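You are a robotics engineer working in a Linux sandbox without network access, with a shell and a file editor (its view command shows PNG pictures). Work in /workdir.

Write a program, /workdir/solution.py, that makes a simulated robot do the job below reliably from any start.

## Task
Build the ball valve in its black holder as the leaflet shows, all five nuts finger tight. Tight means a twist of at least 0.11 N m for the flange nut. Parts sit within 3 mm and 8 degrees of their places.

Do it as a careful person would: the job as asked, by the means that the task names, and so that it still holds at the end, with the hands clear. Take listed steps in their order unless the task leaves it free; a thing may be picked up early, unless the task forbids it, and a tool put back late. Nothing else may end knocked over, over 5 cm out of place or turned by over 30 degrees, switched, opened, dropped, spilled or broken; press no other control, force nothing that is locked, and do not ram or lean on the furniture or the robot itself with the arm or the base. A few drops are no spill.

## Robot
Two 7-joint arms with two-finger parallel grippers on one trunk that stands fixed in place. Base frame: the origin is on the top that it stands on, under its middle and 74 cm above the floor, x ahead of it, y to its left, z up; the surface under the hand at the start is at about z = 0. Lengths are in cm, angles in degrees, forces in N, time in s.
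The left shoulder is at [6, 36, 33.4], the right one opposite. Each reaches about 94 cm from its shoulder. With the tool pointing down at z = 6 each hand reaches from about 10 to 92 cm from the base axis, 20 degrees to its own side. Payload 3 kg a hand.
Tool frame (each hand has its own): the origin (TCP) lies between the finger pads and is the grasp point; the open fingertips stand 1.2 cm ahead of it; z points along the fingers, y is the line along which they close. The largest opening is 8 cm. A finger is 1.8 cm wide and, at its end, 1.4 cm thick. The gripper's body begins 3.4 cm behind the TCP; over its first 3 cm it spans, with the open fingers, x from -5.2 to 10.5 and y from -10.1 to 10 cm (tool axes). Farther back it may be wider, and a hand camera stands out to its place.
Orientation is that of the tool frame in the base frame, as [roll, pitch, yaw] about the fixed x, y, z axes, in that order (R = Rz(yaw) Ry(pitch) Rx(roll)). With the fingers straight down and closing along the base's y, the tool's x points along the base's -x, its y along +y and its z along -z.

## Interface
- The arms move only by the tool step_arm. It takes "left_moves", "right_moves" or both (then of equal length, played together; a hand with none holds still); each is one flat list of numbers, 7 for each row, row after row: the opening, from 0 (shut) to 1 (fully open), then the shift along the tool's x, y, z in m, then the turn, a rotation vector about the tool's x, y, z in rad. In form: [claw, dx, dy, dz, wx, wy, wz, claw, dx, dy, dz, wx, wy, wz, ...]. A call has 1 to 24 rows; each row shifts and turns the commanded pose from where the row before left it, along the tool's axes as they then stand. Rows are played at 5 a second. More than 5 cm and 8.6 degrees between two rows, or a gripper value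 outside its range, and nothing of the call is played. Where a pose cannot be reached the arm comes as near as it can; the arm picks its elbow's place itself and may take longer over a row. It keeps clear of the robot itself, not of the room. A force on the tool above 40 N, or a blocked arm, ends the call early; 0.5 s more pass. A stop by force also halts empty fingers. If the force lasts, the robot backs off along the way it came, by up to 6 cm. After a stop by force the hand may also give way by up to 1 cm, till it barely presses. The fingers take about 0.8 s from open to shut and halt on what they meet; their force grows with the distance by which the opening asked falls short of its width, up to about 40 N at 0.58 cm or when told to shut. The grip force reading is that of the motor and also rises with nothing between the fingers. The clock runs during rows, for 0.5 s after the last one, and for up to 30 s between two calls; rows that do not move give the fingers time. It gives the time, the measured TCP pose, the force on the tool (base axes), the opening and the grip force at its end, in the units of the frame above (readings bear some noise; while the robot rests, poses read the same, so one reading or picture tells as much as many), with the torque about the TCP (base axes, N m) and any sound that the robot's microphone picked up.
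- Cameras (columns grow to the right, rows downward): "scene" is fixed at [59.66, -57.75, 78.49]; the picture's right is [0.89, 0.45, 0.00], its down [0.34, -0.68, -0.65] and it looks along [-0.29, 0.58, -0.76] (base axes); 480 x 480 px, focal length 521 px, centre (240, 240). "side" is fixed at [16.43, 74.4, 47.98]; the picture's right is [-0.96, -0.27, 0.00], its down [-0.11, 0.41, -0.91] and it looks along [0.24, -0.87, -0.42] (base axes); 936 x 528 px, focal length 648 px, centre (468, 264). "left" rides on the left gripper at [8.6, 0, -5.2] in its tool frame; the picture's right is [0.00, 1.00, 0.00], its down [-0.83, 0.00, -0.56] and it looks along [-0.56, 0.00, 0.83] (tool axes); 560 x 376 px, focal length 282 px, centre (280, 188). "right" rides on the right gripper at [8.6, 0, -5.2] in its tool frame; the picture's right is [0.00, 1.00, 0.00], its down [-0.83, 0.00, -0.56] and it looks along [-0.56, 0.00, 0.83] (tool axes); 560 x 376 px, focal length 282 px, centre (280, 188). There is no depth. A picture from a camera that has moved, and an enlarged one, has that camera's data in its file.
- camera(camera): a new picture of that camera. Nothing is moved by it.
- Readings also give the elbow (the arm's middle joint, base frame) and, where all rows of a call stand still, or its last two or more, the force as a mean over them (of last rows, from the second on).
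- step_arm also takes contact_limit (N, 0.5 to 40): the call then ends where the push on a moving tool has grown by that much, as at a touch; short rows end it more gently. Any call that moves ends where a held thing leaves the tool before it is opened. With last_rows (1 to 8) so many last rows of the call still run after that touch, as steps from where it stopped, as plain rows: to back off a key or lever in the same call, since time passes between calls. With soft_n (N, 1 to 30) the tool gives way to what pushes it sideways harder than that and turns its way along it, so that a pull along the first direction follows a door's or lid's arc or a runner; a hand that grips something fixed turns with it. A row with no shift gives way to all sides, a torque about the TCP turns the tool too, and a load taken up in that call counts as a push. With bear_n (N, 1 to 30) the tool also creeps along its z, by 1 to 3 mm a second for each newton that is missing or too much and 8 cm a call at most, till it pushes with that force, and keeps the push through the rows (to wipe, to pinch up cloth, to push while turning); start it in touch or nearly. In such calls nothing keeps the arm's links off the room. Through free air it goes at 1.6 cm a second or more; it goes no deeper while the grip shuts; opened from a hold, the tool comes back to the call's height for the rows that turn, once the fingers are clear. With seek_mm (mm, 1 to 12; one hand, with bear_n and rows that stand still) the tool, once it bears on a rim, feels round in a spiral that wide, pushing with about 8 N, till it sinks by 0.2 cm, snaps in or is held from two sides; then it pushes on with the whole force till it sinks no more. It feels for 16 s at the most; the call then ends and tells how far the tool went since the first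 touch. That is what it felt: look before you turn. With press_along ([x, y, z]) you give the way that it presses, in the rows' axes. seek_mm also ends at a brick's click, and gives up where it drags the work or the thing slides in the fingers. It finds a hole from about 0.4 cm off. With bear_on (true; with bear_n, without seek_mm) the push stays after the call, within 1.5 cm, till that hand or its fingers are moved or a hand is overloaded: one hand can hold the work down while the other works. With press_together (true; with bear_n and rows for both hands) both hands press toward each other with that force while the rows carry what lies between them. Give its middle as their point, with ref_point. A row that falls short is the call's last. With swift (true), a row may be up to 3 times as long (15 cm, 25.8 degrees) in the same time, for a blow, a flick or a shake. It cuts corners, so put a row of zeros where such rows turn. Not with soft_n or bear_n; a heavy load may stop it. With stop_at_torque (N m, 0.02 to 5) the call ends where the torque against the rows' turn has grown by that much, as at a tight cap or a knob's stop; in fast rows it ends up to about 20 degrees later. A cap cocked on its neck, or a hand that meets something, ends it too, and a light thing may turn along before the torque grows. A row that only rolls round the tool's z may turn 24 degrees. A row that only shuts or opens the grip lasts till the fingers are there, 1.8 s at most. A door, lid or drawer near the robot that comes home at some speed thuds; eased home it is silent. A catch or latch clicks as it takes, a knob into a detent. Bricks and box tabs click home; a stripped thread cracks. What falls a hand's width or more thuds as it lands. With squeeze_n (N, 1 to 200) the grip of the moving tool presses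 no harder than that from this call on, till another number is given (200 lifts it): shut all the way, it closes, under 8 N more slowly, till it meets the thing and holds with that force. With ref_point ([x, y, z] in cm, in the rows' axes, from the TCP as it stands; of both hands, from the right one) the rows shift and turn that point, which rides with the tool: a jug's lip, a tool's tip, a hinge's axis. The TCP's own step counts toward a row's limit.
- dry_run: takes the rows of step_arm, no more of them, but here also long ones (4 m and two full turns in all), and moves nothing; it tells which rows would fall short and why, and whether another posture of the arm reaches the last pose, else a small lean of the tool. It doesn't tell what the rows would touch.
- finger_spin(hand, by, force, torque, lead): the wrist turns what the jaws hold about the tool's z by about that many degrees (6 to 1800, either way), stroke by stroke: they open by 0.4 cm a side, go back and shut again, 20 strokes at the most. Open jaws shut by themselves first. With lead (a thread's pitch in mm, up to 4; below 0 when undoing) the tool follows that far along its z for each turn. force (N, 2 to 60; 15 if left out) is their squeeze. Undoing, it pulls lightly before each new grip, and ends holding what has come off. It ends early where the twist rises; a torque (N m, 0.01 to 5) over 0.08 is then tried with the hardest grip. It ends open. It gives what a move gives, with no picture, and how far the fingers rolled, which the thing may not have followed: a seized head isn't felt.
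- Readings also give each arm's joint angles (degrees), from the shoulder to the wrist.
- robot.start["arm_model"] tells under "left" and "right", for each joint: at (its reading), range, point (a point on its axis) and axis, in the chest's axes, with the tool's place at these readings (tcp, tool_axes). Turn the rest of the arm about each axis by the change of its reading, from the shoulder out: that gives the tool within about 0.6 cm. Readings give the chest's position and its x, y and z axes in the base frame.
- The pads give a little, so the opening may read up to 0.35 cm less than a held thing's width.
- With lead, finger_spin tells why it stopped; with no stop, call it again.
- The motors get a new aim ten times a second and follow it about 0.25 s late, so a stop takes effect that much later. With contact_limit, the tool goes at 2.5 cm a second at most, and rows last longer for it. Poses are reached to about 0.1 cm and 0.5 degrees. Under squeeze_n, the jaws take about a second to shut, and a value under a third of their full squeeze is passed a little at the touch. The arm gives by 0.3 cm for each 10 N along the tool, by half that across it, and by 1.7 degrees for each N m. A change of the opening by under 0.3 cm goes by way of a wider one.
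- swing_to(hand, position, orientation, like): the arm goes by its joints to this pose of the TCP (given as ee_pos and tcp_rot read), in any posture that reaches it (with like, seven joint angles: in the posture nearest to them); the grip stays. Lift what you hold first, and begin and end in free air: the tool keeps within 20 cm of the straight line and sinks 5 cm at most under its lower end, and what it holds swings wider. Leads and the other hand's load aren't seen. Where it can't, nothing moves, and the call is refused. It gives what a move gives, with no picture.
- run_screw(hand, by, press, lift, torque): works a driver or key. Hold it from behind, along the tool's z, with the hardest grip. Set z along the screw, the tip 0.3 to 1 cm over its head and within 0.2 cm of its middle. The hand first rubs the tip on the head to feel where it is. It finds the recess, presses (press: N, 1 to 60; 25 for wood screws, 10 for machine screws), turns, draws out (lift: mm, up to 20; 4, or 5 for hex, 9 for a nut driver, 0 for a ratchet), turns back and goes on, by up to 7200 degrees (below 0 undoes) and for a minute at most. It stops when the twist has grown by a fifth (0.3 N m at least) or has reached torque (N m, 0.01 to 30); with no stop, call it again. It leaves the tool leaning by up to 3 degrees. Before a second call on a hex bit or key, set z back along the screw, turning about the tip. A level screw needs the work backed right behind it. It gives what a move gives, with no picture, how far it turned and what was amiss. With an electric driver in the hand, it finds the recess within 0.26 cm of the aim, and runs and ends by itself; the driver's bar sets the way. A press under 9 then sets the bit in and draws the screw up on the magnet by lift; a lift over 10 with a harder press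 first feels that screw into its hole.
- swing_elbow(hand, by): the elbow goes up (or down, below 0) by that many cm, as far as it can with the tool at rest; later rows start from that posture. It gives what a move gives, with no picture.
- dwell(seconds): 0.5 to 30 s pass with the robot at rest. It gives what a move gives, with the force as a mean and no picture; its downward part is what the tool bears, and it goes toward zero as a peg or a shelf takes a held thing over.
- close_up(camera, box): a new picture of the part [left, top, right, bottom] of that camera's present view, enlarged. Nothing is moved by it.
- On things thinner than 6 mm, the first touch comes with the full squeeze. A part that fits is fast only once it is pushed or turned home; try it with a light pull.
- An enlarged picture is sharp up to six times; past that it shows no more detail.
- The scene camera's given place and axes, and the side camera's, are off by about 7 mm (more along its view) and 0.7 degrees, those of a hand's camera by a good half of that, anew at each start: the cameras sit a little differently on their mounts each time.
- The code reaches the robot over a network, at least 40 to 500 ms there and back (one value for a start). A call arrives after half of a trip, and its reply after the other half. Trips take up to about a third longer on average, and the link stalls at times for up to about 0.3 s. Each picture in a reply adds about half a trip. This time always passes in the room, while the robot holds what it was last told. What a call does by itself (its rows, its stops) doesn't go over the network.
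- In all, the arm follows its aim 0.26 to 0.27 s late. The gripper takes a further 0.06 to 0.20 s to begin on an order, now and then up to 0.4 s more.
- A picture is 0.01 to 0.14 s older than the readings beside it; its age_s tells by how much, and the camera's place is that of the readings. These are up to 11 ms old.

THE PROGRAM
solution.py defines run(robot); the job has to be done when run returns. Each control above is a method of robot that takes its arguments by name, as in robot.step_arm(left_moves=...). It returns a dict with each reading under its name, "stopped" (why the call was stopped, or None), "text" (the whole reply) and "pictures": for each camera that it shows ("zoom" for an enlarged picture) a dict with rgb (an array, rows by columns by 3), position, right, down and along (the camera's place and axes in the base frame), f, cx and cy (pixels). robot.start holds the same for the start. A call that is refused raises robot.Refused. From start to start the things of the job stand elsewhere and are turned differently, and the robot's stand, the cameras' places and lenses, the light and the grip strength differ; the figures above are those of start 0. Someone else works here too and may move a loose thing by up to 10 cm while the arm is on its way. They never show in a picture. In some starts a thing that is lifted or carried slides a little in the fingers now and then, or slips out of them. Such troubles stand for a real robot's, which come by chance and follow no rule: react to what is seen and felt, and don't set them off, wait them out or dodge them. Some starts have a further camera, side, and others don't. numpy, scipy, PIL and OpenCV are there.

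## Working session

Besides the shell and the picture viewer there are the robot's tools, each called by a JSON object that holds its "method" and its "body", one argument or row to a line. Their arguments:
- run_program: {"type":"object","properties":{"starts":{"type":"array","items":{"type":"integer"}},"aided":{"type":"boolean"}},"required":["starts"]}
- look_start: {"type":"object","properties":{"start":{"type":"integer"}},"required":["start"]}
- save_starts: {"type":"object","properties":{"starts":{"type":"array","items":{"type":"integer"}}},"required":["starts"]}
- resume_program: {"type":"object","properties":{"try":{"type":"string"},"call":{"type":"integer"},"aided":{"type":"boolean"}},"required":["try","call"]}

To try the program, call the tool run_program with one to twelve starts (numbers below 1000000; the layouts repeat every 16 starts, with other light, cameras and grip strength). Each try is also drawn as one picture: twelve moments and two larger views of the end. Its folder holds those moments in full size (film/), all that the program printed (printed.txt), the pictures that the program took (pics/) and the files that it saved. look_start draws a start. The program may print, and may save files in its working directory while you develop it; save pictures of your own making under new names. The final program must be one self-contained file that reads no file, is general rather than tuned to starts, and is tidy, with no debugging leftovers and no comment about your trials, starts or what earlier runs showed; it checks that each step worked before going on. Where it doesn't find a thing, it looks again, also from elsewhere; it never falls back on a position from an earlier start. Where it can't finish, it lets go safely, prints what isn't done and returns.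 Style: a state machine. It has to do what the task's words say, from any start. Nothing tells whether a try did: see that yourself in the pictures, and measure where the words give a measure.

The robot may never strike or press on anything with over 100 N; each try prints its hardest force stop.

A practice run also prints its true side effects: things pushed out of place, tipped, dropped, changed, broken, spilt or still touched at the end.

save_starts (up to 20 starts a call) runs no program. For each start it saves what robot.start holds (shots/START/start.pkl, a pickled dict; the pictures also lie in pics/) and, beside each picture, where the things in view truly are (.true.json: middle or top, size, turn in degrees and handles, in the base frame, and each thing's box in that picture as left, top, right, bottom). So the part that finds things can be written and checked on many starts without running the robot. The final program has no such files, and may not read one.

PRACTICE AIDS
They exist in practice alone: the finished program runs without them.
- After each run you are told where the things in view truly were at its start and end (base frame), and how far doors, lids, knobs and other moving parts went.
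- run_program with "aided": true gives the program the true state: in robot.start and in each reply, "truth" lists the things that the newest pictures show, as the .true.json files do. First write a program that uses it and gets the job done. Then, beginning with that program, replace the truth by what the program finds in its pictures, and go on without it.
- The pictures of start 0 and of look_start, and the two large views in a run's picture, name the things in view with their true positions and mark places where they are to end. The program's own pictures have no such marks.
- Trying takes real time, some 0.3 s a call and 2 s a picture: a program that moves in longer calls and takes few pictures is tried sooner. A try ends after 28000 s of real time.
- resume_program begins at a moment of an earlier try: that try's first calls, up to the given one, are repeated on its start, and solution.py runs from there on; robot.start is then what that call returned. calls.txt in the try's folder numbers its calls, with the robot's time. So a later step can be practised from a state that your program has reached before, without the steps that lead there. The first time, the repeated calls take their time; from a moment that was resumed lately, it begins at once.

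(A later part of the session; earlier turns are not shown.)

```bash
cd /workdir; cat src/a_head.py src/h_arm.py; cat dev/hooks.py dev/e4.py
```

```text
"""Assemble the ball valve in its holder with two arms.

Lengths are in cm and angles in degrees.  Poses are 4 x 4 matrices in the base frame.
"""
import copy
import functools
import itertools
from dataclasses import dataclass, field, replace

import cv2
import numpy as np
from scipy import ndimage
from scipy.spatial.transform import Rotation

# ---------------------------------------------------------------- geometry

X, Y, Z = np.eye(3)


def unit(v):
    v = np.asarray(v, float)
    return v / np.maximum(np.linalg.norm(v, axis=-1, keepdims=True), 1e-12)


def frame(origin=(0, 0, 0), rotation=None):
    pose = np.eye(4)
    pose[:3, 3] = origin
    if rotation is not None:
        pose[:3, :3] = rotation
    return pose


def shift(x=0.0, y=0.0, z=0.0):
    return frame((x, y, z))


def turn(axis, degrees):
    return frame(rotation=cv2.Rodrigues(unit(axis) * np.radians(degrees))[0])


def inverse(pose):
    return frame(-pose[:3, :3].T @ pose[:3, 3], pose[:3, :3].T)


def apply(pose, points):
    return np.asarray(points, float) @ pose[:3, :3].T + pose[:3, 3]


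def rotvec(rotation):
    return Rotation.from_matrix(rotation[:3, :3]).as_rotvec()


def angle_of(rotation):
    return np.degrees(np.arccos(np.clip((np.trace(rotation[:3, :3]) - 1) / 2, -1, 1)))


def angle_between(a, b):
    return np.degrees(np.arccos(np.clip(unit(a) @ unit(b), -1, 1)))


def yaw_of(pose):
    return np.degrees(np.arctan2(pose[1, 0], pose[0, 0]))


def tilt_of(pose):
    return angle_between(pose[:3, 2], Z)


def wrap(degrees, period=360.0):
    return (degrees + period / 2) % period - period / 2


def distance(a, b):
    return float(np.linalg.norm(a[:3, 3] - b[:3, 3]))


def align(a, b):
    """The shortest turn that takes direction a to direction b."""
    axis = np.cross(a, b)
    if np.linalg.norm(axis) < 1e-9:
        axis = np.cross(a, X if abs(a[0]) < 0.9 else Y)
    return turn(axis, angle_between(a, b))


def nudged(pose, step):
    """The pose shifted by step[:3] and turned about its origin by step[3:] (rad), in base axes."""
    return frame(pose[:3, 3] + step[:3], cv2.Rodrigues(np.array(step[3:], float))[0] @ pose[:3, :3])


def between(a, b, share):
    return nudged(a, share * np.r_[b[:3, 3] - a[:3, 3], rotvec(b[:3, :3] @ a[:3, :3].T)])


# ---------------------------------------------------------------- the arms

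CRUISE = 33.0  # the height from which a hand may swing freely over the leaflet
WIDE_OPEN = 8.0
DOWN = turn(Y, 180)
FOLDED, ERECT = (-45, 0, 100, 0, 125, 0), (0, 0, 55, 0, 125, 0)  # joints two to seven


def pointing(yaw, pitch=0.0):
    """Fingers down, the camera looking toward yaw; a positive pitch steepens its view."""
    return turn(Z, yaw) @ turn(Y, pitch) @ DOWN


def at_height(pose, z):
    return shift(z=z - pose[2, 3]) @ pose


class Arm:
    """One arm with its gripper and camera.  Both arms share the readings."""

    def __init__(self, robot, name, readings):
        self.robot, self.name, self.readings = robot, name, readings
        chest = frame(readings["chest position"], np.transpose(readings["chest axes"]))
        self.chain = Chain(readings["arm_model"][name], chest)
        self.base = self.chain.points[0] * [1, 1, 0]
        self.mount = np.eye(4)
        self.camera_offset = np.zeros(3)
        self.aim = self.pose
        self.claw = WIDE_OPEN
        self.parked = None
        self.room = None
        self.steadying = False

    @property
    def pose(self):
        rotation = Rotation.from_euler("xyz", self.readings[f"{self.name}_tcp_rot"], degrees=True)
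        return frame(self.readings[f"{self.name}_ee_pos"], rotation.as_matrix())

    @property
    def joints(self):
        return np.radians(self.readings[f"{self.name}_joint angles"])

    @property
    def opening(self):
        return self.readings[f"{self.name}_opening"]

    @property
    def torque(self):
        """About the vertical."""
        return self.readings[f"{self.name}_wrist_torque"][2]

    def bearing(self, point):
        return np.degrees(np.arctan2(*(point - self.base)[1::-1]))

    def postures(self, poses):
        """A roomy elbow-up posture for each pose, and its degrees to the nearest joint limit (-1: out of reach)."""
        elbows = np.repeat([0.0, 40.0, -40.0], len(poses))
        goals = np.tile(poses, (3, 1, 1))
        joints, reached = self.chain.solve(goals, self.chain.seeds(goals, elbows), 30, 0.1)
        margins = np.where(reached, self.chain.margin(joints), -1).reshape(3, -1)
        best = np.argmax(np.minimum(margins, 8) - [[0], [0.5], [0.5]], axis=0)
        each = np.arange(len(poses))
        return joints.reshape(3, -1, 7)[best, each], margins[best, each]

    def rolls(self, start, goal):
        """Quick rows that roll the tool about its own axis and shift it along that."""
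        change = inverse(start) @ goal
        count = int(np.ceil(angle_of(change) / 23.5))
        return [[self.claw / WIDE_OPEN, 0, 0, change[2, 3] / 100 / count, 0, 0, rotvec(change)[2] / count]] * count

    def rows(self, poses, step, turn_step=8.0):
        rows, last = [], self.aim
        for pose in poses:
            count = int(np.ceil(max(distance(last, pose) / step, angle_of(inverse(last) @ pose) / turn_step, 1e-3)))
            path = [between(last, pose, k / count) for k in range(count + 1)]
            for a, b in zip(path, path[1:]):
                change = inverse(a) @ b
                rows.append([self.claw / WIDE_OPEN, *(change[:3, 3] / 100), *rotvec(change)])
            last = pose
        return rows

    def play(self, rows, **options):
        """Play rows and return why they were stopped, if they were."""
        stopped = None
        for first in range(0, len(rows), 24):
            batch = np.array(rows[first:first + 24], float)
            reply = self.robot.step_arm(**{f"{self.name}_moves": batch.ravel().tolist()}, **options)
            self.readings.update(reply)
            self.parked, stopped = None, reply["stopped"]
            for row in batch:
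                self.aim = self.aim @ frame(100 * row[1:4], Rotation.from_rotvec(row[4:]).as_matrix())
            if stopped or distance(self.aim, self.pose) > 0.3 or angle_of(inverse(self.aim) @ self.pose) > 2:
                self.aim = self.pose
                return stopped or "out of reach"
        return stopped

    def move(self, *poses, step=4.0, turn_step=8.0, **options):
        return self.play(self.rows(poses, step, turn_step), **options)

    def can_move(self, *poses):
        rows = np.array(self.rows(poses, 1e3, 1e3))
        return "fall short" not in self.robot.dry_run(**{f"{self.name}_moves": rows.ravel().tolist()})["text"]

    def pause(self, count=1):
        """Rows that stand still, so that the fingers can move."""
        return [[self.claw / WIDE_OPEN, 0, 0, 0, 0, 0, 0]] * count

    def set_opening(self, opening):
        self.claw = min(opening, WIDE_OPEN)
        return self.play(self.pause(2))

    def rise(self, height=CRUISE):
        if self.aim[2, 3] < height - 1 and self.move(at_height(self.aim, height)):
            self.move(at_height(self.aim, height))

    def swing(self, pose, joints):
        """Go by the joints, if that way is clear of the room, and say whether it got there."""
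        way = self.chain.forward(np.linspace(self.joints, joints, 16)[2:])[0]
        if self.room.hand_gaps(way, WIDE_OPEN)[:, 2].min() < 0:
            return False
        angles = Rotation.from_matrix(pose[:3, :3]).as_euler("xyz", degrees=True)
        try:
            reply = self.robot.swing_to(hand=self.name, position=pose[:3, 3].tolist(), orientation=angles.tolist(),
                                        like=np.degrees(joints).tolist())
        except self.robot.Refused:
            return False
        self.readings.update(reply)
        arrived = not reply["stopped"] and distance(pose, self.pose) < 0.3
        self.aim, self.parked = pose if arrived else self.pose, None
        return arrived

    def stand(self, posture, heading):
        joints = np.radians([np.clip(heading, -155, 155) * self.chain.axes[0, 2], *posture])
        return self.swing(self.chain.forward(joints[None])[0][0], joints)

    def travel(self, pose, joints):
        """Rise and swing to a high pose, if need be by way of the folded posture."""
        self.rise()
        if self.swing(pose, joints):
            return True
        if not all(self.stand(FOLDED, self.bearing(at[:3, 3])) for at in (self.aim, pose)):
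            return False
        return self.swing(pose, joints)

    def get_above(self, tool, joints):
        """Travel to a high pose from which the tool can sink straight to this pose, and say whether it can."""
        for height in (CRUISE, CRUISE - 6, CRUISE - 12):
            high = at_height(tool, max(height, tool[2, 3] + 6))
            (posture,), (reached,) = self.chain.solve(high[None], joints[None])
            if reached and self.chain.margin(posture) > 2:
                return self.travel(high, posture) and self.can_move(tool)
        return False

    def park(self, away_from):
        """Fold up; if the other arm is to work close by, turn away from there as well."""
        side = np.sign(self.base[1])
        near = np.linalg.norm((away_from - self.base)[:2]) < 38
        wanted = side * (np.clip(side * self.bearing(2 * self.base - away_from) % 360, 90, 150) if near else 15)
        if self.steadying or self.parked is not None and (not near or abs(wanted - self.parked) < 15):
            return
        if self.parked is None:
            self.rise()
            self.stand(FOLDED, self.bearing(self.aim[:3, 3]))
        if self.stand(FOLDED, wanted):
            if near:
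                self.stand(ERECT, wanted)
            self.parked = wanted

    def picture(self, point=None, size=None):
        """A view from the hand's camera, enlarged round the point so that it is size cm high."""
        if point is None:
            reply = self.robot.camera(camera=self.name)
        else:
            lens = self.readings["lenses"][self.name]
            local = apply(inverse(self.pose @ CAMERA @ self.mount), point)
            whole = np.array(lens["rgb"].shape[1::-1])
            box = whole * np.clip(size * lens["f"] / local[2] / whole[1], 1 / 6, 1)
            corner = np.clip(local[:2] / local[2] * lens["f"] + whole / 2 - box / 2, 0, whole - box)
            reply = self.robot.close_up(camera=self.name, box=np.r_[corner, corner + box].round().astype(int).tolist())
        picture, = reply["pictures"].values()
        view = View({**picture, "position": picture["position"] - self.camera_offset}, self.mount)
        view.blockers.append((Shape(finger_blocks(self.opening), 5.0), self.pose))
        return view


# ---- development hooks
import pickle, time, traceback
np.set_printoptions(precision=2,suppress=True,linewidth=200)
LOG=open('log.txt','w')
DEV=dict(calls=0,time=0.,truth={},n=0,t0=time.time())
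def log(*a): print('[%d %.0fs]'%(DEV['calls'],DEV['time']),*a,file=LOG,flush=True)
class Spy:
    def __init__(s,robot): s._r=robot; s.start=robot.start; s.Refused=robot.Refused
    def __getattr__(s,name):
        f=getattr(s._r,name)
        def call(**kw):
            DEV['calls']+=1
            try: r=f(**kw)
            except s.Refused as e:
                DEV['calls']-=1; log('REFUSED',name,kw.get('hand'),np.round(kw.get('position',0),1),str(e)[:200]); raise
            DEV['time']=r.get('time',DEV['time']); DEV['last']=r
            for t in r.get('truth') or []: DEV['truth'][(t['name'],tuple(t['centre']))]=t
            if r.get('truth'): DEV['now']=r['truth']
            if name not in('camera','close_up'):
                ex=[l for l in r['text'].split('\n') if l and not l.startswith(('time','left_','right_','chest','stops so')) and 'allow a turn' not in l and 'every row is in reach' not in l]
                if ex: log('   !',name,['touch' if 'changed by as much' in e else e[:260] for e in ex])
            return r
        return call
_picture=Arm.picture
def picture(self,point=None,size=None):
    v=_picture(self,point,size); DEV['n']+=1; v.id=DEV['n']; v.hand=self.name
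    pickle.dump(dict(rgb=v.rgb,f=v.f,centre=v.centre,reported=v.reported,pose=v.pose,tool=self.pose,opening=self.opening,hand=self.name,truth=DEV['last'].get('truth'),point=point,size=size,call=DEV['calls'],tag=DEV.get('tag')),open('v%03d.pkl'%v.id,'wb'))
    return v
Arm.picture=picture
# ---- job hooks
import io, os
NAMES={'valve seat':'seat','valve ball':'ball','bonnet gasket':'gasket','valve bonnet':'bonnet','flange nut':'nut','valve lever':'lever'}
def ids(robot):
    D={'robot':robot}
    for i,K in enumerate(KINDS):
        D['k%d'%i]=K; D['s%d'%i]=K.shape
    for i,S in enumerate(STEPS): D['step%d'%i]=S
    for n in 'HOLDER HOLDER_MARKS RACKS PEGS TRAYS LEAFLET_STAND'.split(): D[n]=globals()[n]
    return D
def save_ck(job,state,robot):
    R={id(v):k for k,v in ids(robot).items()}
    class P(pickle.Pickler):
        def persistent_id(s,o):
            if id(o) in R: return R[id(o)]
            if isinstance(o,Terrain): return 'none'
            if isinstance(o,type) and o.__name__ in globals() and globals()[o.__name__] is o: return 'cls:'+o.__name__
        def reducer_override(s,o):
            if type(o).__name__ in globals() and globals()[type(o).__name__] is type(o) and hasattr(o,'__dict__'):
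                d=dict(o.__dict__)
                if isinstance(o,View): d['_gradients']={}; d['_responses']={}
                return object.__new__,(type(o),),d
            return NotImplemented
    rd=job.bench.arms[0].readings; rd.pop('pictures',None)
    with open('ck%04d_%s.pkl'%(DEV['calls'],state),'wb') as f: P(f).dump((job,state,DEV['calls'],DEV['n']))
def load_ck(path,robot):
    D=ids(robot)
    class U(pickle.Unpickler):
        def persistent_load(s,k): return None if k=='none' else globals()[k[4:]] if k.startswith('cls:') else D[k]
    job,state,DEV['calls'],DEV['n']=U(open(path,'rb')).load()
    job.bench.chart()
    return job,state
def hf(job,T):
    L=inverse(job.bench.holder)@T; return '%s yaw %.1f tilt %.1f'%(L[:3,3].round(2),yaw_of(L),tilt_of(L))
def truths(job,names=None,near=None,r=8):
    out=[]
    for t in DEV.get('now') or []:
        n=NAMES.get(t['name'],t['name']); c=np.array(t['centre'])
        if (names is None or n in names) and np.linalg.norm((c-near)[:2])<r and 'housing' not in n and 'leaflet' not in n:
            out.append('%s %s y%d t%d'%(n[:6],apply(inverse(job.bench.holder),c).round(1),wrap(t['yaw']-yaw_of(job.bench.holder)),t['tilt']))
    return '; '.join(out)
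def wrap_method(cls,name,after):
    f=getattr(cls,name)
    def g(self,*a,**k):
        pre=dict(self.__dict__); r=f(self,*a,**k); after(self,r,pre,*a,**k); return r
    g.__name__=name; setattr(cls,name,g)
JOB=[None]
def _held(j,r,pre):
    d=inverse(pre['held'])@j.held; fo=j.kind.focus
    log('  held v%d merit %.2f moved %s rot %s focus %s open %.2f |'%(DEV['n'],r or 0,(apply(j.held,fo)-apply(pre['held'],fo)).round(2),np.degrees(rotvec(j.held@inverse(pre['held']))).round(1),apply(j.held,fo).round(2),j.arm.opening),'truth',[apply(inverse(j.arm.pose),t['centre']).round(1) for t in DEV.get('now') or [] if NAMES.get(t['name'],t['name'])==j.kind.name and np.linalg.norm(t['centre']-j.arm.pose[:3,3])<6])
wrap_method(Job,'measure_held',_held)
wrap_method(Job,'measure_stem',lambda j,r,pre,V: BALL.shape in j.bench.built and log('  stem',[v.id for v in V],'top',apply(inverse(j.bench.holder)@j.ball,[0,0,9.15]).round(2),'yaw %.1f'%j.stem_yaw(),'|',truths(j,['ball'],j.ball[:3,3])))
wrap_method(Job,'seek_placed',lambda j,r,pre,V: log('  placed',[v.id for v in V],hf(j,r[0]),'h %.2f merit %.2f'%(j.height(r[0]),r[1]),'|',truths(j,[j.kind.name],r[0][:3,3],5 if j.kind is LEVER else 1.8)))
wrap_method(Job,'measure_nut',lambda j,r,pre: log('  nut v%d'%DEV['n'],hf(j,j.placed),'h %.2f merit %.2f'%(j.height(j.placed),r),'|',truths(j,['nut'],j.placed[:3,3],1.5)))
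wrap_method(Job,'approach',lambda j,r,pre,O,*p: log('  approach',len(O),None if r is None else '#%d %s cost %.1f lean %.0f yaw %.0f lift %.2f w %.2f'%([o is r for o in O].index(True),r.arm.name,r.cost,angle_between(r.tool[:3,2],-Z),yaw_of(r.tool@DOWN),r.lift,r.grip.width)))
wrap_method(Job,'close_on',lambda j,r,pre,reach,part: log('  gripped %.2f'%j.arm.opening,'refit',(part[:3,3]-reach.part[:3,3]).round(2),'F',j.arm.readings[j.arm.name+'_contact_force']))
def _haul(j,r,pre,*P,**k):
    if 'contact_limit' in k: log('  down',r and r[:30],'h %.2f'%j.height(j.arm.pose@j.held),'err',(j.arm.pose[:3,3]-P[-1][:3,3]).round(2),'F',j.arm.readings[j.arm.name+'_contact_force'],'T',j.arm.readings[j.arm.name+'_wrist_torque'])
wrap_method(Job,'haul',_haul)
wrap_method(Bench,'examine',lambda b,r,pre,spot,kind: log('  examine',kind.name,r,[v.id for v in spot.views],hf(JOB[0],spot.pose),{k.name[:6]:round(g[1],2) for k,g in spot.guesses.items()},'|',truths(JOB[0],None,spot.pose[:3,3],2.6 if kind is LEVER else 1.5)))
wrap_method(Bench,'survey',lambda b,r,pre,*a: log('  survey',a,' '.join('%s%.2f(%.0f,%.0f)'%(s.kind.name[:4],s.merit(s.kind),*apply(inverse(b.holder),s.point)[:2]) for s in b.spots if s.kind)))
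_Trouble_init=Trouble.__init__
def _t(self,*a): log('  TROUBLE',*a); _Trouble_init(self,*a)
Trouble.__init__=_t
STOP=None
def run(robot):
    spy=Spy(robot); state='survey'
    try:
        if 'arm_model' in robot.start and not os.path.exists('/workdir/dev/resume_%s'%robot.start.get('time')): job=Job(spy)
        else:
            job,state=load_ck(open('/workdir/dev/resume.txt').read().strip(),spy)
            job.bench.arms[0].readings.update({k:v for k,v in robot.start.items() if k!='pictures'})
        JOB[0]=job; state=getattr(job,state)
        while state:
            log(state.__name__.upper(),job.kind.name if job.todo else '','cpu %.0f real %.0f'%(time.process_time(),time.time()-DEV['t0']))
            if state.__name__ not in ('tick_off','recover'): save_ck(job,state.__name__,spy)
            if STOP and STOP(job,state): break
            state=job.advance(state)
        print('left:',len(job.todo),'sim %.0f cpu %.0f'%(DEV['time'],time.process_time()))
    except Exception: log(traceback.format_exc()); print(traceback.format_exc()[-300:])
```

```bash
cd /workdir; cat src/k_job.py
```

```text
# ---------------------------------------------------------------- the job


@dataclass(eq=False)
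class Step:
    """One part of the leaflet.  The heights are counted from its place, which is in the holder's frame."""
    kind: Kind
    place: np.ndarray
    entry: float  # where it first meets what guides it
    release: float  # from where it finds home by itself
    on_stem: bool = False


STEPS = [
    Step(SEAT, shift(-1.9, 0, 4), 4.15, 1.9),
    Step(SEAT, shift(1.9, 0, 4), 4.15, 1.9),
    Step(BALL, shift(z=4), 5.0, 0.3),
    Step(THRUST_WASHER, shift(z=6.0), 7.35, 4.3, True),
    Step(GASKET, shift(z=6.4), 2.45, 1.5),
    Step(BONNET, shift(z=7.3), 6.65, 1.5, True),
    *[Step(NUT, shift(*stud, 7.98), 1.35, 0.95) for stud in STUDS],
    Step(PACKING_RING, shift(z=8.87), 4.7, 1.5, True),
    Step(BUSH, shift(z=9.9), 3.95, 0.6, True),
    Step(LEVER, shift(-HUB, 0, 11.1), 2.6, 0.3, True),
    Step(STEEL_WASHER, shift(z=11.7), 1.6, 1.1, True),
    Step(NUT, shift(z=12.4), 1.4, 1.0, True),
]
STEM_TOP = 13.15
THREAD_PITCH = 0.125
STROKE = 60.0  # degrees that a nut is turned between two grips
SNUG = 0.1  # the twist, in N m, that ends the quick strokes
TIGHT = 0.18  # the twist that a nut is left with
SETBACKS = 8  # how often one step may go wrong


class Job:
    """The state machine.  Each state does one thing, checks it and returns the next state."""

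    def __init__(self, robot):
        self.todo = list(STEPS)
        self.bench = Bench(robot, [step.kind for step in STEPS])
        self.setbacks = 0
        self.spot = None  # where the present part lies
        self.passed = []  # spots whose parts could not be taken
        self.arm = self.grip = None
        self.held = None  # the part's pose in the tool's frame
        self.placing = self.twin = None  # how the hand will put it in
        self.placed = None  # where it was seen after that

    @property
    def step(self):
        return self.todo[0]

    @property
    def kind(self):
        return self.step.kind

    def run(self, state=None):
        state = state or self.survey
        while state:
            state = self.advance(state)

    def advance(self, state):
        try:
            return state()
        except Trouble as trouble:
            print(f"{self.kind.name}: {trouble}" if self.todo else trouble)
            self.setbacks += 1
            return self.recover if self.setbacks <= SETBACKS else self.give_up

    # ------------------------------------------------------------ states

    def survey(self):
        self.bench.find_fixtures()
        self.bench.note_racks()
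        self.bench.survey()
        self.bench.find(BALL)
        return self.find

    def find(self):
        passed, self.passed = self.passed, []
        others = [spot for spot in self.bench.spots if spot.kind is self.kind and spot not in passed]
        self.spot = self.bench.find(self.kind, passed if others else [])
        self.passed = passed
        return self.pick

    def pick(self):
        """Take the part in a grip that lets it be put in or, failing that, be laid somewhere better."""
        bench, kind, pose = self.bench, self.kind, self.spot.pose
        terrain = bench.terrain(self.spot)
        reach = self.approach(plan(bench, kind, pose, self.goals(), self.step.release, terrain), self.goal(0)[:3, 3])
        onward = self.carry
        if reach is None:
            rests = bench.resting_poses(kind, bench.arms_for(pose[:3, 3])[0], terrain)
            reach, onward = self.approach(plan(bench, kind, pose, rests, 0.5, terrain)), self.put_down
        if reach is None:
            self.passed.append(self.spot)
            raise Trouble("it cannot be reached")
        view = self.close_view(apply(reach.part, reach.grip.centre), kind)
        part = fit(kind.shape, reach.part, self.spot.views + [view], (0.1, 0.1, 0.05, 2, 2, 3), (0.2, 0.12, 0.07, 0.05))
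        if merit(kind, part, [view]) < 0.6:
            raise Trouble("it has moved")
        self.close_on(reach, part)
        bench.spots.remove(self.spot)
        self.haul(shift(z=2) @ self.arm.aim, step=0.5)
        self.haul(shift(z=HOVER - 2) @ self.arm.aim)
        self.measure_held()
        return onward

    def carry(self):
        """Bring the part to just above its place."""
        terrain = self.bench.terrain()
        options = place_options(self.grip, self.held, self.goals(), self.step.release, terrain)
        for option in diverse(reachable(self.arm, options, self.arm.joints, self.step.entry + 3), 4):
            self.placing, self.twin = option, inverse(self.goal(0)) @ option.part
            if self.bring(self.tool(self.step.entry + 1.3), self.tool(option.lift), option.joints, terrain):
                break
        else:
            raise Trouble("its place cannot be reached")
        before = self.held
        self.measure_held()
        slid = distance(before, self.held) > 0.3 or angle_of(inverse(before) @ self.held) > 5
        return self.carry if slid else self.insert

    def insert(self):
        """Lower the part onto or into its place, and let go."""
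        arm, step = self.arm, self.step
        nudges = [(0, 0), (0, 0)] + [radius * n for radius in (0.08, 0.16) for n in hexagon(1).normals]
        for nudge in nudges:
            if step.on_stem:
                self.measure_stem([self.close_view(apply(self.bench.holder, [0, 0, 11.5]), BUSH)])
            arm.aim = arm.pose
            aside = shift(*nudge)
            self.haul(aside @ self.tool(step.entry + 0.3), step=0.5)
            heights = np.linspace(step.entry + 0.3, self.placing.lift + 0.03, 5)[1:]
            self.haul(*[aside @ self.tool(height) for height in heights], step=0.15, contact_limit=4)
            if self.height(arm.pose @ self.held) < step.release + 0.1:
                if step.kind is LEVER:
                    self.align_lever()
                self.let_go(self.placing.opening)
                return self.check
            self.haul(at_height(arm.aim, self.tool(step.entry + 1.0)[2, 3]), step=0.5)
            self.measure_held()
        raise Trouble("it does not go in")

    def check(self):
        """See where the part has come to rest."""
        kind, point = self.kind, apply(self.goal(0), self.kind.focus)
        views = []
        for rise in (6, 10):
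            self.arm.move(shift(z=rise) @ self.arm.aim)
            views.append(self.close_view(point + 2.5 * Z * (point[2] < 10), BONNET))
        self.measure_stem(views)
        self.placed, worth = self.seek_placed(views)
        for _ in range(2):
            if worth < 0.8 and (view := self.bench.look(self.arm, point + 2.5 * Z, 12, views)):
                views.append(self.bench.blocked(view))
                self.placed, worth = self.seek_placed(views)
        if worth < 0.65:
            self.bench.survey(point)
            raise Trouble("it is not in its place")
        if kind is NUT and self.height(self.placed) < self.step.release + 0.15:
            return self.steady if self.step.on_stem else self.screw
        if self.height(self.placed) > 0.22:
            self.spot = Spot(self.placed[:3, 3], {kind: (self.placed, worth)}, views)
            self.bench.spots.append(self.spot)
            self.setbacks += 1
            return self.pick
        return self.tick_off

    def steady(self):
        """Hold the lever along the pipe with one hand, so that the stem cannot turn with its nut."""
        bench = self.bench
        lever = bench.built[LEVER.shape][0]
        reach = self.approach(steadying_options(bench, lever, bench.terrain(without=LEVER.shape)))
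        if reach is None:
            raise Trouble("the lever cannot be held")
        self.arm.aim = self.arm.pose
        self.arm.move(reach.tool, step=0.4, contact_limit=4)
        self.arm.set_opening(reach.grip.width - 0.2)
        self.align_lever()
        self.arm.steadying = True
        bench.chart()
        return self.screw

    def screw(self):
        """Turn the nut down in strokes, and tighten it."""
        terrain = self.bench.terrain()
        reach = self.approach(spin_options(self.bench, self.placed, self.goal(0), terrain), self.goal(0)[:3, 3])
        if reach is None:
            raise Trouble("the fingers cannot get at it")
        arm, axis = self.arm, self.goal(0)[:3, 3]

        def tool(roll):
            return shift(z=self.height(self.placed)) @ frame(axis) @ turn(Z, -roll) @ frame(-axis) @ reach.tool

        arm.aim = arm.pose
        arm.move(shift(z=1) @ tool(-STROKE / 2))
        arm.move(tool(-STROKE / 2), step=0.3, contact_limit=5)
        for _ in range(12):
            rows, last = [], arm.aim
            for k in range(6):
                sunk = shift(z=-THREAD_PITCH * (k + 1) / 6)
                for claw, goal in ((1.1, sunk @ tool(STROKE / 2)), (2.1, sunk @ tool(-STROKE / 2))):
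                    arm.claw = claw
                    rows += arm.pause() + arm.rolls(last, goal)
                    last = goal
            stopped = arm.play(rows, stop_at_torque=SNUG)
            if stopped and self.tighten(tool):
                arm.set_opening(2.1)
                arm.move(shift(z=HOVER) @ arm.aim)
                self.measure_nut()
                return self.tick_off
            arm.set_opening(2.1)
            self.measure_nut()
            arm.move(tool(-STROKE / 2))
        raise Trouble("it does not get tight")

    def put_down(self):
        """Lay the part on an open stretch of the table, upright if the grip allows."""
        bench, arm = self.bench, self.arm
        terrain = bench.terrain()
        options = place_options(self.grip, self.held, bench.resting_poses(self.kind, arm, terrain), 0.6, terrain)
        for option in diverse(reachable(arm, options, arm.joints, 6), 4):
            low = shift(z=option.lift + 0.03) @ option.tool
            if self.bring(shift(z=1.5) @ low, low, option.joints, terrain):
                self.haul(low, step=0.2, contact_limit=4)
                self.let_go(option.opening)
                bench.spots.append(Spot(option.part[:3, 3], {self.kind: (option.part, 1.5)}))
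                self.setbacks += 1
                return self.find
        raise Trouble("there is no place to lay it")

    def tick_off(self):
        self.bench.built.setdefault(self.kind.shape, []).append(self.placed)
        self.bench.wanted.remove(self.kind)
        self.bench.chart()
        self.todo.pop(0)
        self.setbacks, self.passed = 0, []
        return self.find if self.todo else self.finish

    def recover(self):
        if self.bench.leaflet is None:
            return self.survey
        return self.find if self.held is None else self.put_down

    def finish(self):
        for arm in sorted(self.bench.arms, key=lambda arm: arm.steadying):
            if arm.steadying:
                arm.set_opening(4)
                arm.steadying = False
                self.bench.chart()
            if arm.parked is None:
                arm.park(self.bench.holder[:3, 3])

    def give_up(self):
        print("Not done:", ", ".join(step.kind.name for step in self.todo))

    # ------------------------------------------------------------ places

    @property
    def ball(self):
        return self.bench.built[BALL.shape][0]

    def stem_yaw(self):
        return wrap(yaw_of(self.ball) - yaw_of(self.bench.holder), 180)

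    def goal(self, height):
        """The pose that the part should have at this height above its place."""
        holder, step = self.bench.holder, self.step
        pose = shift(z=height) @ holder @ turn(Z, self.stem_yaw() if step.kind is LEVER else 0) @ step.place
        if not step.on_stem:
            return pose
        along = min(step.kind.lowest(pose), STEM_TOP) - self.ball[2, 3]
        lean = (apply(self.ball, along * Z) - holder[:3, 3]) * [1, 1, 0]
        return frame(lean * (np.clip((height - 2.5) / 2, 0, 1) if step.kind is BONNET else 1)) @ pose

    def goals(self):
        return self.goal(0) @ np.array(self.kind.twins), np.zeros(len(self.kind.twins))

    def tool(self, height):
        return self.goal(height) @ self.twin @ inverse(self.held)

    def height(self, part):
        return (apply(part, self.kind.focus) - apply(self.goal(0), self.kind.focus))[2]

    # ------------------------------------------------------------ moves

    def approach(self, options, *points):
        """Go to hover over the first of the options that an arm really reaches."""
        for option in options:
            tool = shift(z=option.lift) @ option.tool
            self.bench.use(option.arm, tool[:3, 3], *points)
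            self.arm, self.grip = option.arm, option.grip
            if self.arm.get_above(tool, option.joints):
                self.arm.claw = min(option.opening, WIDE_OPEN)
                if not self.arm.move(shift(z=HOVER) @ tool):
                    return option
        return None

    def close_on(self, reach, part):
        arm = self.arm
        tool = shift(z=reach.lift) @ part @ inverse(reach.part) @ reach.tool
        arm.aim = arm.pose
        if not arm.move(shift(z=1.5) @ tool, step=1.5):
            arm.move(tool, step=0.2, contact_limit=4)
        if arm.pose[2, 3] > tool[2, 3] + 0.3:
            raise Trouble("the fingers met something")
        arm.set_opening(0)
        if abs(arm.opening - reach.grip.width + 0.1) > 0.3:
            arm.set_opening(reach.opening)
            raise Trouble("the grip missed")
        self.held = reach.grip.centred(inverse(arm.pose) @ part)

    def haul(self, *poses, **options):
        """Move with the part in hand."""
        stopped = self.arm.move(*poses, **options)
        self.check_grip()
        return stopped

    def check_grip(self):
        if self.arm.opening < 0.3:
            point = self.arm.pose[:3, 3]
            self.let_go(WIDE_OPEN)
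            self.bench.survey(point)
            raise Trouble("it slipped out")

    def bring(self, hover, low, joints, terrain):
        """Carry the part to the hovering pose, no higher than it has to go, if the low pose is in reach from there."""
        arm = self.arm
        self.bench.use(arm, hover[:3, 3])
        way = arm.chain.forward(np.linspace(arm.joints, arm.chain.solve(hover[None], joints[None])[0][0], 61))[0]
        way[0], way[-1] = arm.aim, hover
        load = apply(self.held, self.kind.shape.hull)
        gaps = np.minimum(terrain.hand_gaps(way, self.grip.width), terrain.gaps(way, load))[:, 2]
        needed = ndimage.maximum_filter1d(way[:, 2, 3] - gaps + 2, 9)
        needed[0], needed[-1] = max(needed[0], way[0, 2, 3]), max(needed[-1], hover[2, 3])
        heights = np.minimum(np.maximum.accumulate(needed), np.maximum.accumulate(needed[::-1])[::-1])
        path = [at_height(pose, z) for pose, z in zip(way[::4], heights[::4])]
        if arm.can_move(*path, low):
            return not self.haul(*path, hover)
        arrived = arm.get_above(low, joints)
        self.check_grip()
        return arrived and not self.haul(hover)

    def let_go(self, opening):
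        self.arm.set_opening(opening)
        self.held = None

    def align_lever(self):
        """With the lever in hand, turn it and the ball along the pipe."""
        holder, yaw = self.bench.holder, self.stem_yaw()
        turns = [holder @ turn(Z, -degrees) @ inverse(holder) for degrees in np.linspace(0, yaw, 2 + int(abs(yaw) / 4))]
        if abs(yaw) > 1 and not self.arm.move(*[change @ self.arm.aim for change in turns[1:]], step=0.7):
            self.bench.turn_stem(turns[-1])

    def tighten(self, tool):
        arm = self.arm
        arm.set_opening(0)
        for _ in range(15):
            arm.play(arm.rows([arm.aim @ turn(Z, 2)], 1.0) + arm.pause(3))
            log('   tighten', round(yaw_of(arm.pose), 1), arm.torque, arm.opening)
            if abs(arm.torque) > TIGHT:
                return True
        return False

    # ------------------------------------------------------------ measuring

    def close_view(self, point, kind):
        return self.bench.blocked(self.arm.picture(point, min(2 * kind.reach + 2, 10)))

    def measure_held(self):
        """See how the part sits between the fingers."""
        kind, tool = self.kind, self.arm.pose
        prior = tool @ self.held
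        view = self.close_view(apply(prior, kind.focus), kind)
        lever = prior[:3, 3] - apply(prior, self.grip.centre)
        x, y, z = tool[:3, :3].T
        spread = np.array([np.r_[0.05 * x, 0, 0, 0], np.r_[0.03 * y, 0, 0, 0], np.r_[0.1 * Z, 0, 0, 0]]
                          + [np.radians(degrees) * np.r_[np.cross(axis, lever), axis]
                             for axis, degrees in ((x, 1), (y, 4), (z, 1))]).T
        part = fit(kind.shape, prior, [view], spread, (0.25, 0.15, 0.1, 0.06, 0.04))
        worth = merit(kind, part, [view])
        self.held = inverse(tool) @ part
        return worth

    def measure_stem(self, views):
        """Follow the ball, which is free to turn and to lean a little, and the lever with it."""
        bench = self.bench
        if BALL.shape not in bench.built:
            return
        load = [] if self.held is None else [(self.kind.shape, self.arm.pose @ self.held)]
        if LEVER.shape in bench.built:
            lever, = bench.built[LEVER.shape]
            turns = [bench.holder @ turn(Z, yaw) @ inverse(bench.holder) for yaw in range(-40, 41, 2)]
            clear = [view.without(LEVER.shape, load) for view in views]
            found = search(LEVER.shape, [change @ lever for change in turns], clear, grid(0, 1), 0.1)[0][1]
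            bench.turn_stem(found @ inverse(lever))
        upright = bench.holder @ shift(z=4) @ turn(Z, self.stem_yaw())
        clear = [view.without(BALL.shape, load) for view in views]
        spread = (0.03, 0.03, 0.02, 1.5, 1.5, 0 if LEVER.shape in bench.built else 15)
        bench.built[BALL.shape] = [fit(BALL.shape, self.ball, clear, spread, (0.2, 0.12, 0.07, 0.05, 0.04), upright)]

    def seek_placed(self, views):
        kind, step = self.kind, self.step
        poses = [self.goal(0) @ turn(Z, yaw) for yaw in (range(0, 60, 10) if kind is NUT else [0])]
        offsets = grid(0.1, 0.1, np.arange(0, step.entry + 0.5, 0.1))
        found = [pose for _, pose in search(kind.shape, poses, views, offsets, kind.grain)[:2]]
        return best_fit(kind, [self.goal(0)] + found, views, (0.05, 0.05, 0.15, 3, 3, 6))

    def measure_nut(self):
        view = self.close_view(self.placed[:3, 3], NUT)
        poses = [self.placed @ turn(Z, yaw) for yaw in range(0, 60, 10)]
        found = search(NUT.shape, poses, [view], grid(0, 1, np.arange(-0.25, 0.1, 0.04)), 0.05)[:2]
        self.placed, worth = best_fit(NUT, [pose for _, pose in found], [view], (0.02, 0.02, 0.1, 0.5, 0.5, 8))
        return worth


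def run(robot):
    Job(robot).run()
```

```bash
cd /workdir; cat src/i_bench.py
```

```text
# ---------------------------------------------------------------- what is known of the bench


class Trouble(Exception):
    """Something did not go as it should."""


class Bench:
    """Where things stand, and the looking that finds it out."""

    WALL = Shape([block((-150, 150), (47, 60), (0, 200))], 50.0)
    TABLE = np.array([(x, y, 0) for x in np.arange(-45, 54, 2.5) for y in np.arange(-30, 29, 2.5)])

    def __init__(self, robot, wanted):
        readings = {**robot.start, "lenses": robot.start["pictures"]}
        self.arms = [Arm(robot, name, readings) for name in ("left", "right")]
        self.active = None
        self.holder = self.leaflet = self.room = self.ground = None
        self.wanted = wanted  # the kind of each part that is still loose
        self.built = {}  # the poses of the parts that are in place, by their shapes
        self.spots = []
        self.blanks = []  # spots that turned out to be nothing
        self.chart()

    def bulky(self):
        bodies = [(TRUNK, np.eye(4))] + [(ARM_FOOT, frame(arm.base)) for arm in self.arms]
        bodies += [(Shape(HAND_BLOCKS + finger_blocks(arm.opening), 5.0), arm.pose) for arm in self.arms if arm.steadying]
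        return bodies + ([] if self.leaflet is None else [(LEAFLET_STAND, self.leaflet)])

    def fixed(self):
        return [] if self.holder is None else [(shape, self.holder) for shape in (HOLDER, TRAYS, RACKS, PEGS)]

    def scenery(self):
        return self.bulky() + self.fixed() + ([] if self.holder is None else [(self.WALL, self.holder)])

    def assembly(self):
        return [(shape, pose) for shape, poses in self.built.items() for pose in poses]

    def chart(self):
        self.room = Terrain(self.scenery() + self.assembly())
        self.ground = Terrain([] if self.holder is None else [(TRAYS, self.holder)])
        for arm in self.arms:
            arm.room = self.room

    def terrain(self, without=None):
        """Everything on the table but one spot or one built part's shape."""
        return Terrain(self.scenery() + [body for body in self.assembly() if body[0] is not without]
                       + [spot.body for spot in self.spots if spot is not without])

    def blocked(self, view):
        """The view, knowing what may stand in its way."""
        view.blockers += [(RACKS, self.holder), (HOLDER, self.holder)] + self.assembly()
        return view

    def turn_stem(self, change):
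        for shape in {BALL.shape, LEVER.shape} & set(self.built):
            self.built[shape] = [change @ pose for pose in self.built[shape]]

    def other(self, arm):
        return self.arms[1 - self.arms.index(arm)]

    def use(self, arm, *points):
        """Get the other arm out of the way of work at these points."""
        other = self.other(arm)
        other.park(min(points, key=lambda point: np.linalg.norm(point - other.base)))
        self.active = arm

    def awkwardness(self, arm, point):
        return 0.02 * abs(np.linalg.norm(point - arm.base) - 47) + 0.28 * (arm is not self.active)

    def arms_for(self, point):
        """Both arms, the better placed one first."""
        return sorted(self.arms, key=lambda arm: self.awkwardness(arm, point))

    def look(self, arm, point, size, unlike=(), pitches=(0, 16, 32), height=CRUISE):
        """A view of the point from a high place, from another side than the earlier views, or None."""
        poses = np.array([aimed(pointing(arm.bearing(point) + yaw, pitch), point, height)
                          for yaw in range(-180, 180, 30) for pitch in pitches])
        eyes = (poses @ CAMERA)[:, :3, 3]
        joints, margins = arm.postures(poses)
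        usable = (margins > 3) & (self.room.hand_gaps(poses, WIDE_OPEN)[:, 2] > 2)
        costs = np.abs(joints - arm.joints).max(1) + 3 * np.array([not self.room.in_sight(point, eye) for eye in eyes])
        costs += 0.03 * (pitches[-1] - np.tile(pitches, 12)) * (size > 20)
        for view in unlike:
            costs += 0.12 * np.maximum(42 - np.array([angle_between(eye - point, view.eye - point) for eye in eyes]), 0)
        for k in [k for k in np.argsort(costs) if usable[k]][:4]:
            self.use(arm, point)
            if arm.travel(poses[k], joints[k]):
                return self.masked(arm.picture(point, size) if size < 70 else arm.picture())
        return None

    def masked(self, view):
        for shape, pose in self.bulky():
            view.mask(shape.solids, pose)
        return view

    def find_fixtures(self):
        """Find the holder, the trays and the leaflet, and calibrate both hand cameras on the holder."""
        for point in np.array([[34, 0, 0], [34, 25, 0], [34, -25, 0], [50, 0, 0], [25, 0, 0]], float):
            arm = self.arms_for(point)[0]
            view = self.look(arm, point, 70, pitches=(32,), height=43)
            self.holder = find_holder(view) if view else None
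            if self.holder is not None:
                break
        else:
            raise Trouble("the holder is not to be seen")
        self.chart()
        views = []
        for x in (0, -15, 15, 0):
            views += filter(None, [self.look(arm, apply(self.holder, [x, 17, 3]), 70, views, (16, 32), 43)])
            self.leaflet = find_leaflet(views, self.holder) if views else None
            if self.leaflet is not None:
                break
        else:
            raise Trouble("the leaflet is not to be seen")
        self.chart()
        self.calibrate()

    def calibrate(self):
        middle = apply(self.holder, [0, 0, 4])
        views, offsets = {}, []
        for arm in sorted(self.arms, key=lambda arm: arm is not self.active):
            self.use(arm, middle)
            views[arm] = []
            for yaw, pitch, height, aside in ((0, 30, CRUISE, 17), (0, 30, CRUISE, -17), (-80, 5, CRUISE, 0),
                                              (80, 5, CRUISE, 0), (70, 15, 15, 0), (0, 5, 15, 0), (-70, 15, 15, 0)):
                choices = np.array([aimed(pointing(arm.bearing(middle) + yaw + extra, pitch), middle, height) @ shift(y=aside)
                                    for extra in (0, -20, 20, -40, 40)])
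                high = np.array([at_height(pose, CRUISE) for pose in choices])
                joints, margins = arm.postures(np.concatenate([high, choices]))
                usable = (margins.reshape(2, -1).min(0) > 3) & (self.room.hand_gaps(choices, WIDE_OPEN)[:, 2] > 2)
                for k in np.flatnonzero(usable)[:2]:
                    if arm.travel(high[k], joints[k]) and (height == CRUISE or not arm.move(choices[k])):
                        views[arm].append(arm.picture(middle, 17))
                        offsets.append(views[arm][-1].reported[:3, 3] - (arm.pose @ CAMERA)[:3, 3])
                        break
        offset = np.median(offsets, axis=0)
        for view in itertools.chain(*views.values()):
            view.reported = shift(*-offset) @ view.reported
        mounts, self.holder = calibrate(views, self.holder)
        for arm in self.arms:
            arm.mount, arm.camera_offset = mounts[arm], arm.camera_offset + offset
            if len(views[arm]) < 4 or support(HOLDER_MARKS, self.holder, views[arm], 0.06) < 0.5:
                raise Trouble(f"the {arm.name} camera could not be calibrated")
        self.chart()

    def sweep(self, points):
        """Views from above that between them show these points of the table."""
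        points = points[Terrain(self.bulky() + [(HOLDER, self.holder)]).height(points, 2) < 1]
        views, tries = [], np.zeros(len(points))
        while len(points):
            nearer = np.argmin([np.linalg.norm(points - arm.base, axis=1) for arm in self.arms], axis=0)
            own = (nearer == self.arms.index(self.active)) ^ (tries == 1)
            arm = self.active = self.active if own.any() else self.other(self.active)
            pool = points[own] if own.any() else points
            near = np.linalg.norm(pool[:, None] - pool, axis=2) < 15
            group = pool[near[np.argmax(near.sum(1))]]
            middle = group[np.argmin(np.linalg.norm(group - group.mean(0), axis=1))]
            view = self.look(arm, middle, 29, height=CRUISE + 4)
            tries[np.linalg.norm(points - middle, axis=1) < 8] += 1
            left = tries < 3
            if view:
                view.mask(HOLDER.solids, self.holder)
                views.append(view)
                left &= ~view.shows(points, 20)
            points, tries = points[left], tries[left]
        return views

    def survey(self, around=None, radius=16):
        """Note what lies on the table, or on the part of it round a point."""
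        area = apply(self.holder, self.TABLE) if around is None else around * [1, 1, 0] + grid(radius, 2.5)
        area = area[apply(inverse(self.holder), area)[:, 1] < 30]
        views = self.sweep(area)
        racked = [spot for spot in self.spots if spot.kind is SEAT]
        for view in views:
            view.mask(LEAFLET_STAND.solids, self.leaflet, 8)
            for shape, pose in [(RACKS, self.holder)] + self.assembly() + [spot.body for spot in racked]:
                view.mask(shape.solids, pose, 2)
        self.spots = [spot for spot in self.spots if spot in racked or np.linalg.norm(area - spot.point, axis=1).min() > 4]
        wanted = [kind for kind in KINDS if self.wanted.count(kind) > len(racked) * (kind is SEAT)]
        self.spots += find_spots(views, area, self.spots + self.blanks, wanted, self.ground)
        pegs = apply(self.holder, PEGS.rims[0])
        for spot in self.spots:
            if not spot.views and np.linalg.norm((pegs - spot.point)[:, :2], axis=1).min() < 1:
                spot.guesses = {kind: (pose, worth - 0.15) for kind, (pose, worth) in spot.guesses.items()}

    def note_racks(self):
        """The racks' places are worth a close look in any case."""
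        for kind, (x, y) in zip((SEAT, SEAT, BALL), (*SEAT_RACKS, BALL_CUP)):
            pose = self.holder @ shift(x, y, 0.8 - kind.lowest(UPRIGHT))
            self.spots.append(Spot(pose[:3, 3], {kind: (pose, 0.8)}))

    def examine(self, spot, kind):
        """Look closely at a spot to learn what lies there, and just how."""
        point, size = spot.guesses[kind][0][:3, 3], 2 * kind.reach + 5
        kinds = [each for each in spot.guesses if each is kind or each in self.wanted and spot.merit(each) > 0.6]
        views = []
        for arm in self.arms_for(point):
            while len(views) < 3 and (view := self.look(arm, point, size, views)):
                views.append(self.blocked(view))
                if len(views) > 1:
                    spot.guesses = guess(kinds, views, point, 1.5, self.ground).guesses
                    if not 0.6 < spot.merit(kind) < 0.95:
                        break
            if len(views) > 1:
                break
        spot.views = views
        if len(views) < 2 or spot.kind is None or spot.merit(spot.kind) < 0.8:
            self.spots.remove(spot)
            self.blanks.append(Spot(point, {kind: (frame(point), 0.0)}))
            return False
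        found = spot.kind
        spot.guesses = {found: (settled(found, spot.pose, views, self.ground), spot.merit(found))}
        spot.point = spot.pose[:3, 3]
        self.spots = [other for other in self.spots if other.views or not spot.covers(other.pose[:3, 3], 0.5)]
        return found is kind

    def find(self, kind, passed=()):
        """A part of this kind, freshly examined.  Where one has gone from its spot, it is sought round there."""
        self.blanks = []
        for surveys in range(3):
            if surveys:
                self.survey()
            for _ in range(8):
                spots = [spot for spot in self.spots if spot.promise(kind) > 0.3 and spot not in passed]
                if not spots:
                    break
                spot = max(spots, key=lambda spot: spot.promise(kind))
                sure = spot.kind is kind and spot.merit(kind) > 0.85
                if self.examine(spot, kind):
                    if self.wanted.count(kind) == 1:
                        self.forget(kind, spot)
                    return spot
                if sure and spot not in self.spots:
                    self.survey(spot.point)
        raise Trouble(f"no {kind.name} is to be seen")

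    def resting_poses(self, kind, arm, terrain):
        """Poses for a part on two open stretches of the table, and their costs; upright is best."""
        points = apply(self.holder, self.TABLE)
        under = terrain.height(points[:, None] + grid(min(kind.reach, 7.5) + 1.5, 0.7), 2)
        crowding = (terrain.height(points[:, None] + grid(22, 3)) > 5).mean(1)
        costs = 8 * crowding + [self.awkwardness(arm, point) for point in points]
        costs += 100 * ((np.ptp(under, axis=1) > 0.1) | (under.max(1) > 1))
        rests = [rest for rest in kind.rests if tilt_of(rest) < 1 or 85 < tilt_of(rest) < 105]
        poses = []
        for _ in range(2):
            k = np.argmin(costs)
            poses += [shift(*points[k, :2], under[k].max() - kind.lowest(rest)) @ rest for rest in rests]
            costs += 50 * (np.linalg.norm(points - points[k], axis=1) < 15)
        goals = (np.array(poses)[:, None] @ np.array(kind.twins)).reshape(-1, 4, 4)
        return goals, np.repeat([tilt_of(pose) / 40 for pose in poses], len(kind.twins))

    def forget(self, kind, but):
        """No other spot can be of this kind."""
        for spot in self.spots:
            if spot is not but:
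                spot.guesses.pop(kind, None)
        self.spots = [spot for spot in self.spots if spot.guesses]


def aimed(attitude, point, height):
    """The tool pose of this attitude and height whose camera looks at the point."""
    camera = attitude @ CAMERA
    away = (height + camera[2, 3] - point[2]) / camera[2, 2]
    return frame(point + away * camera[:3, 2] - camera[:3, 3]) @ attitude
```

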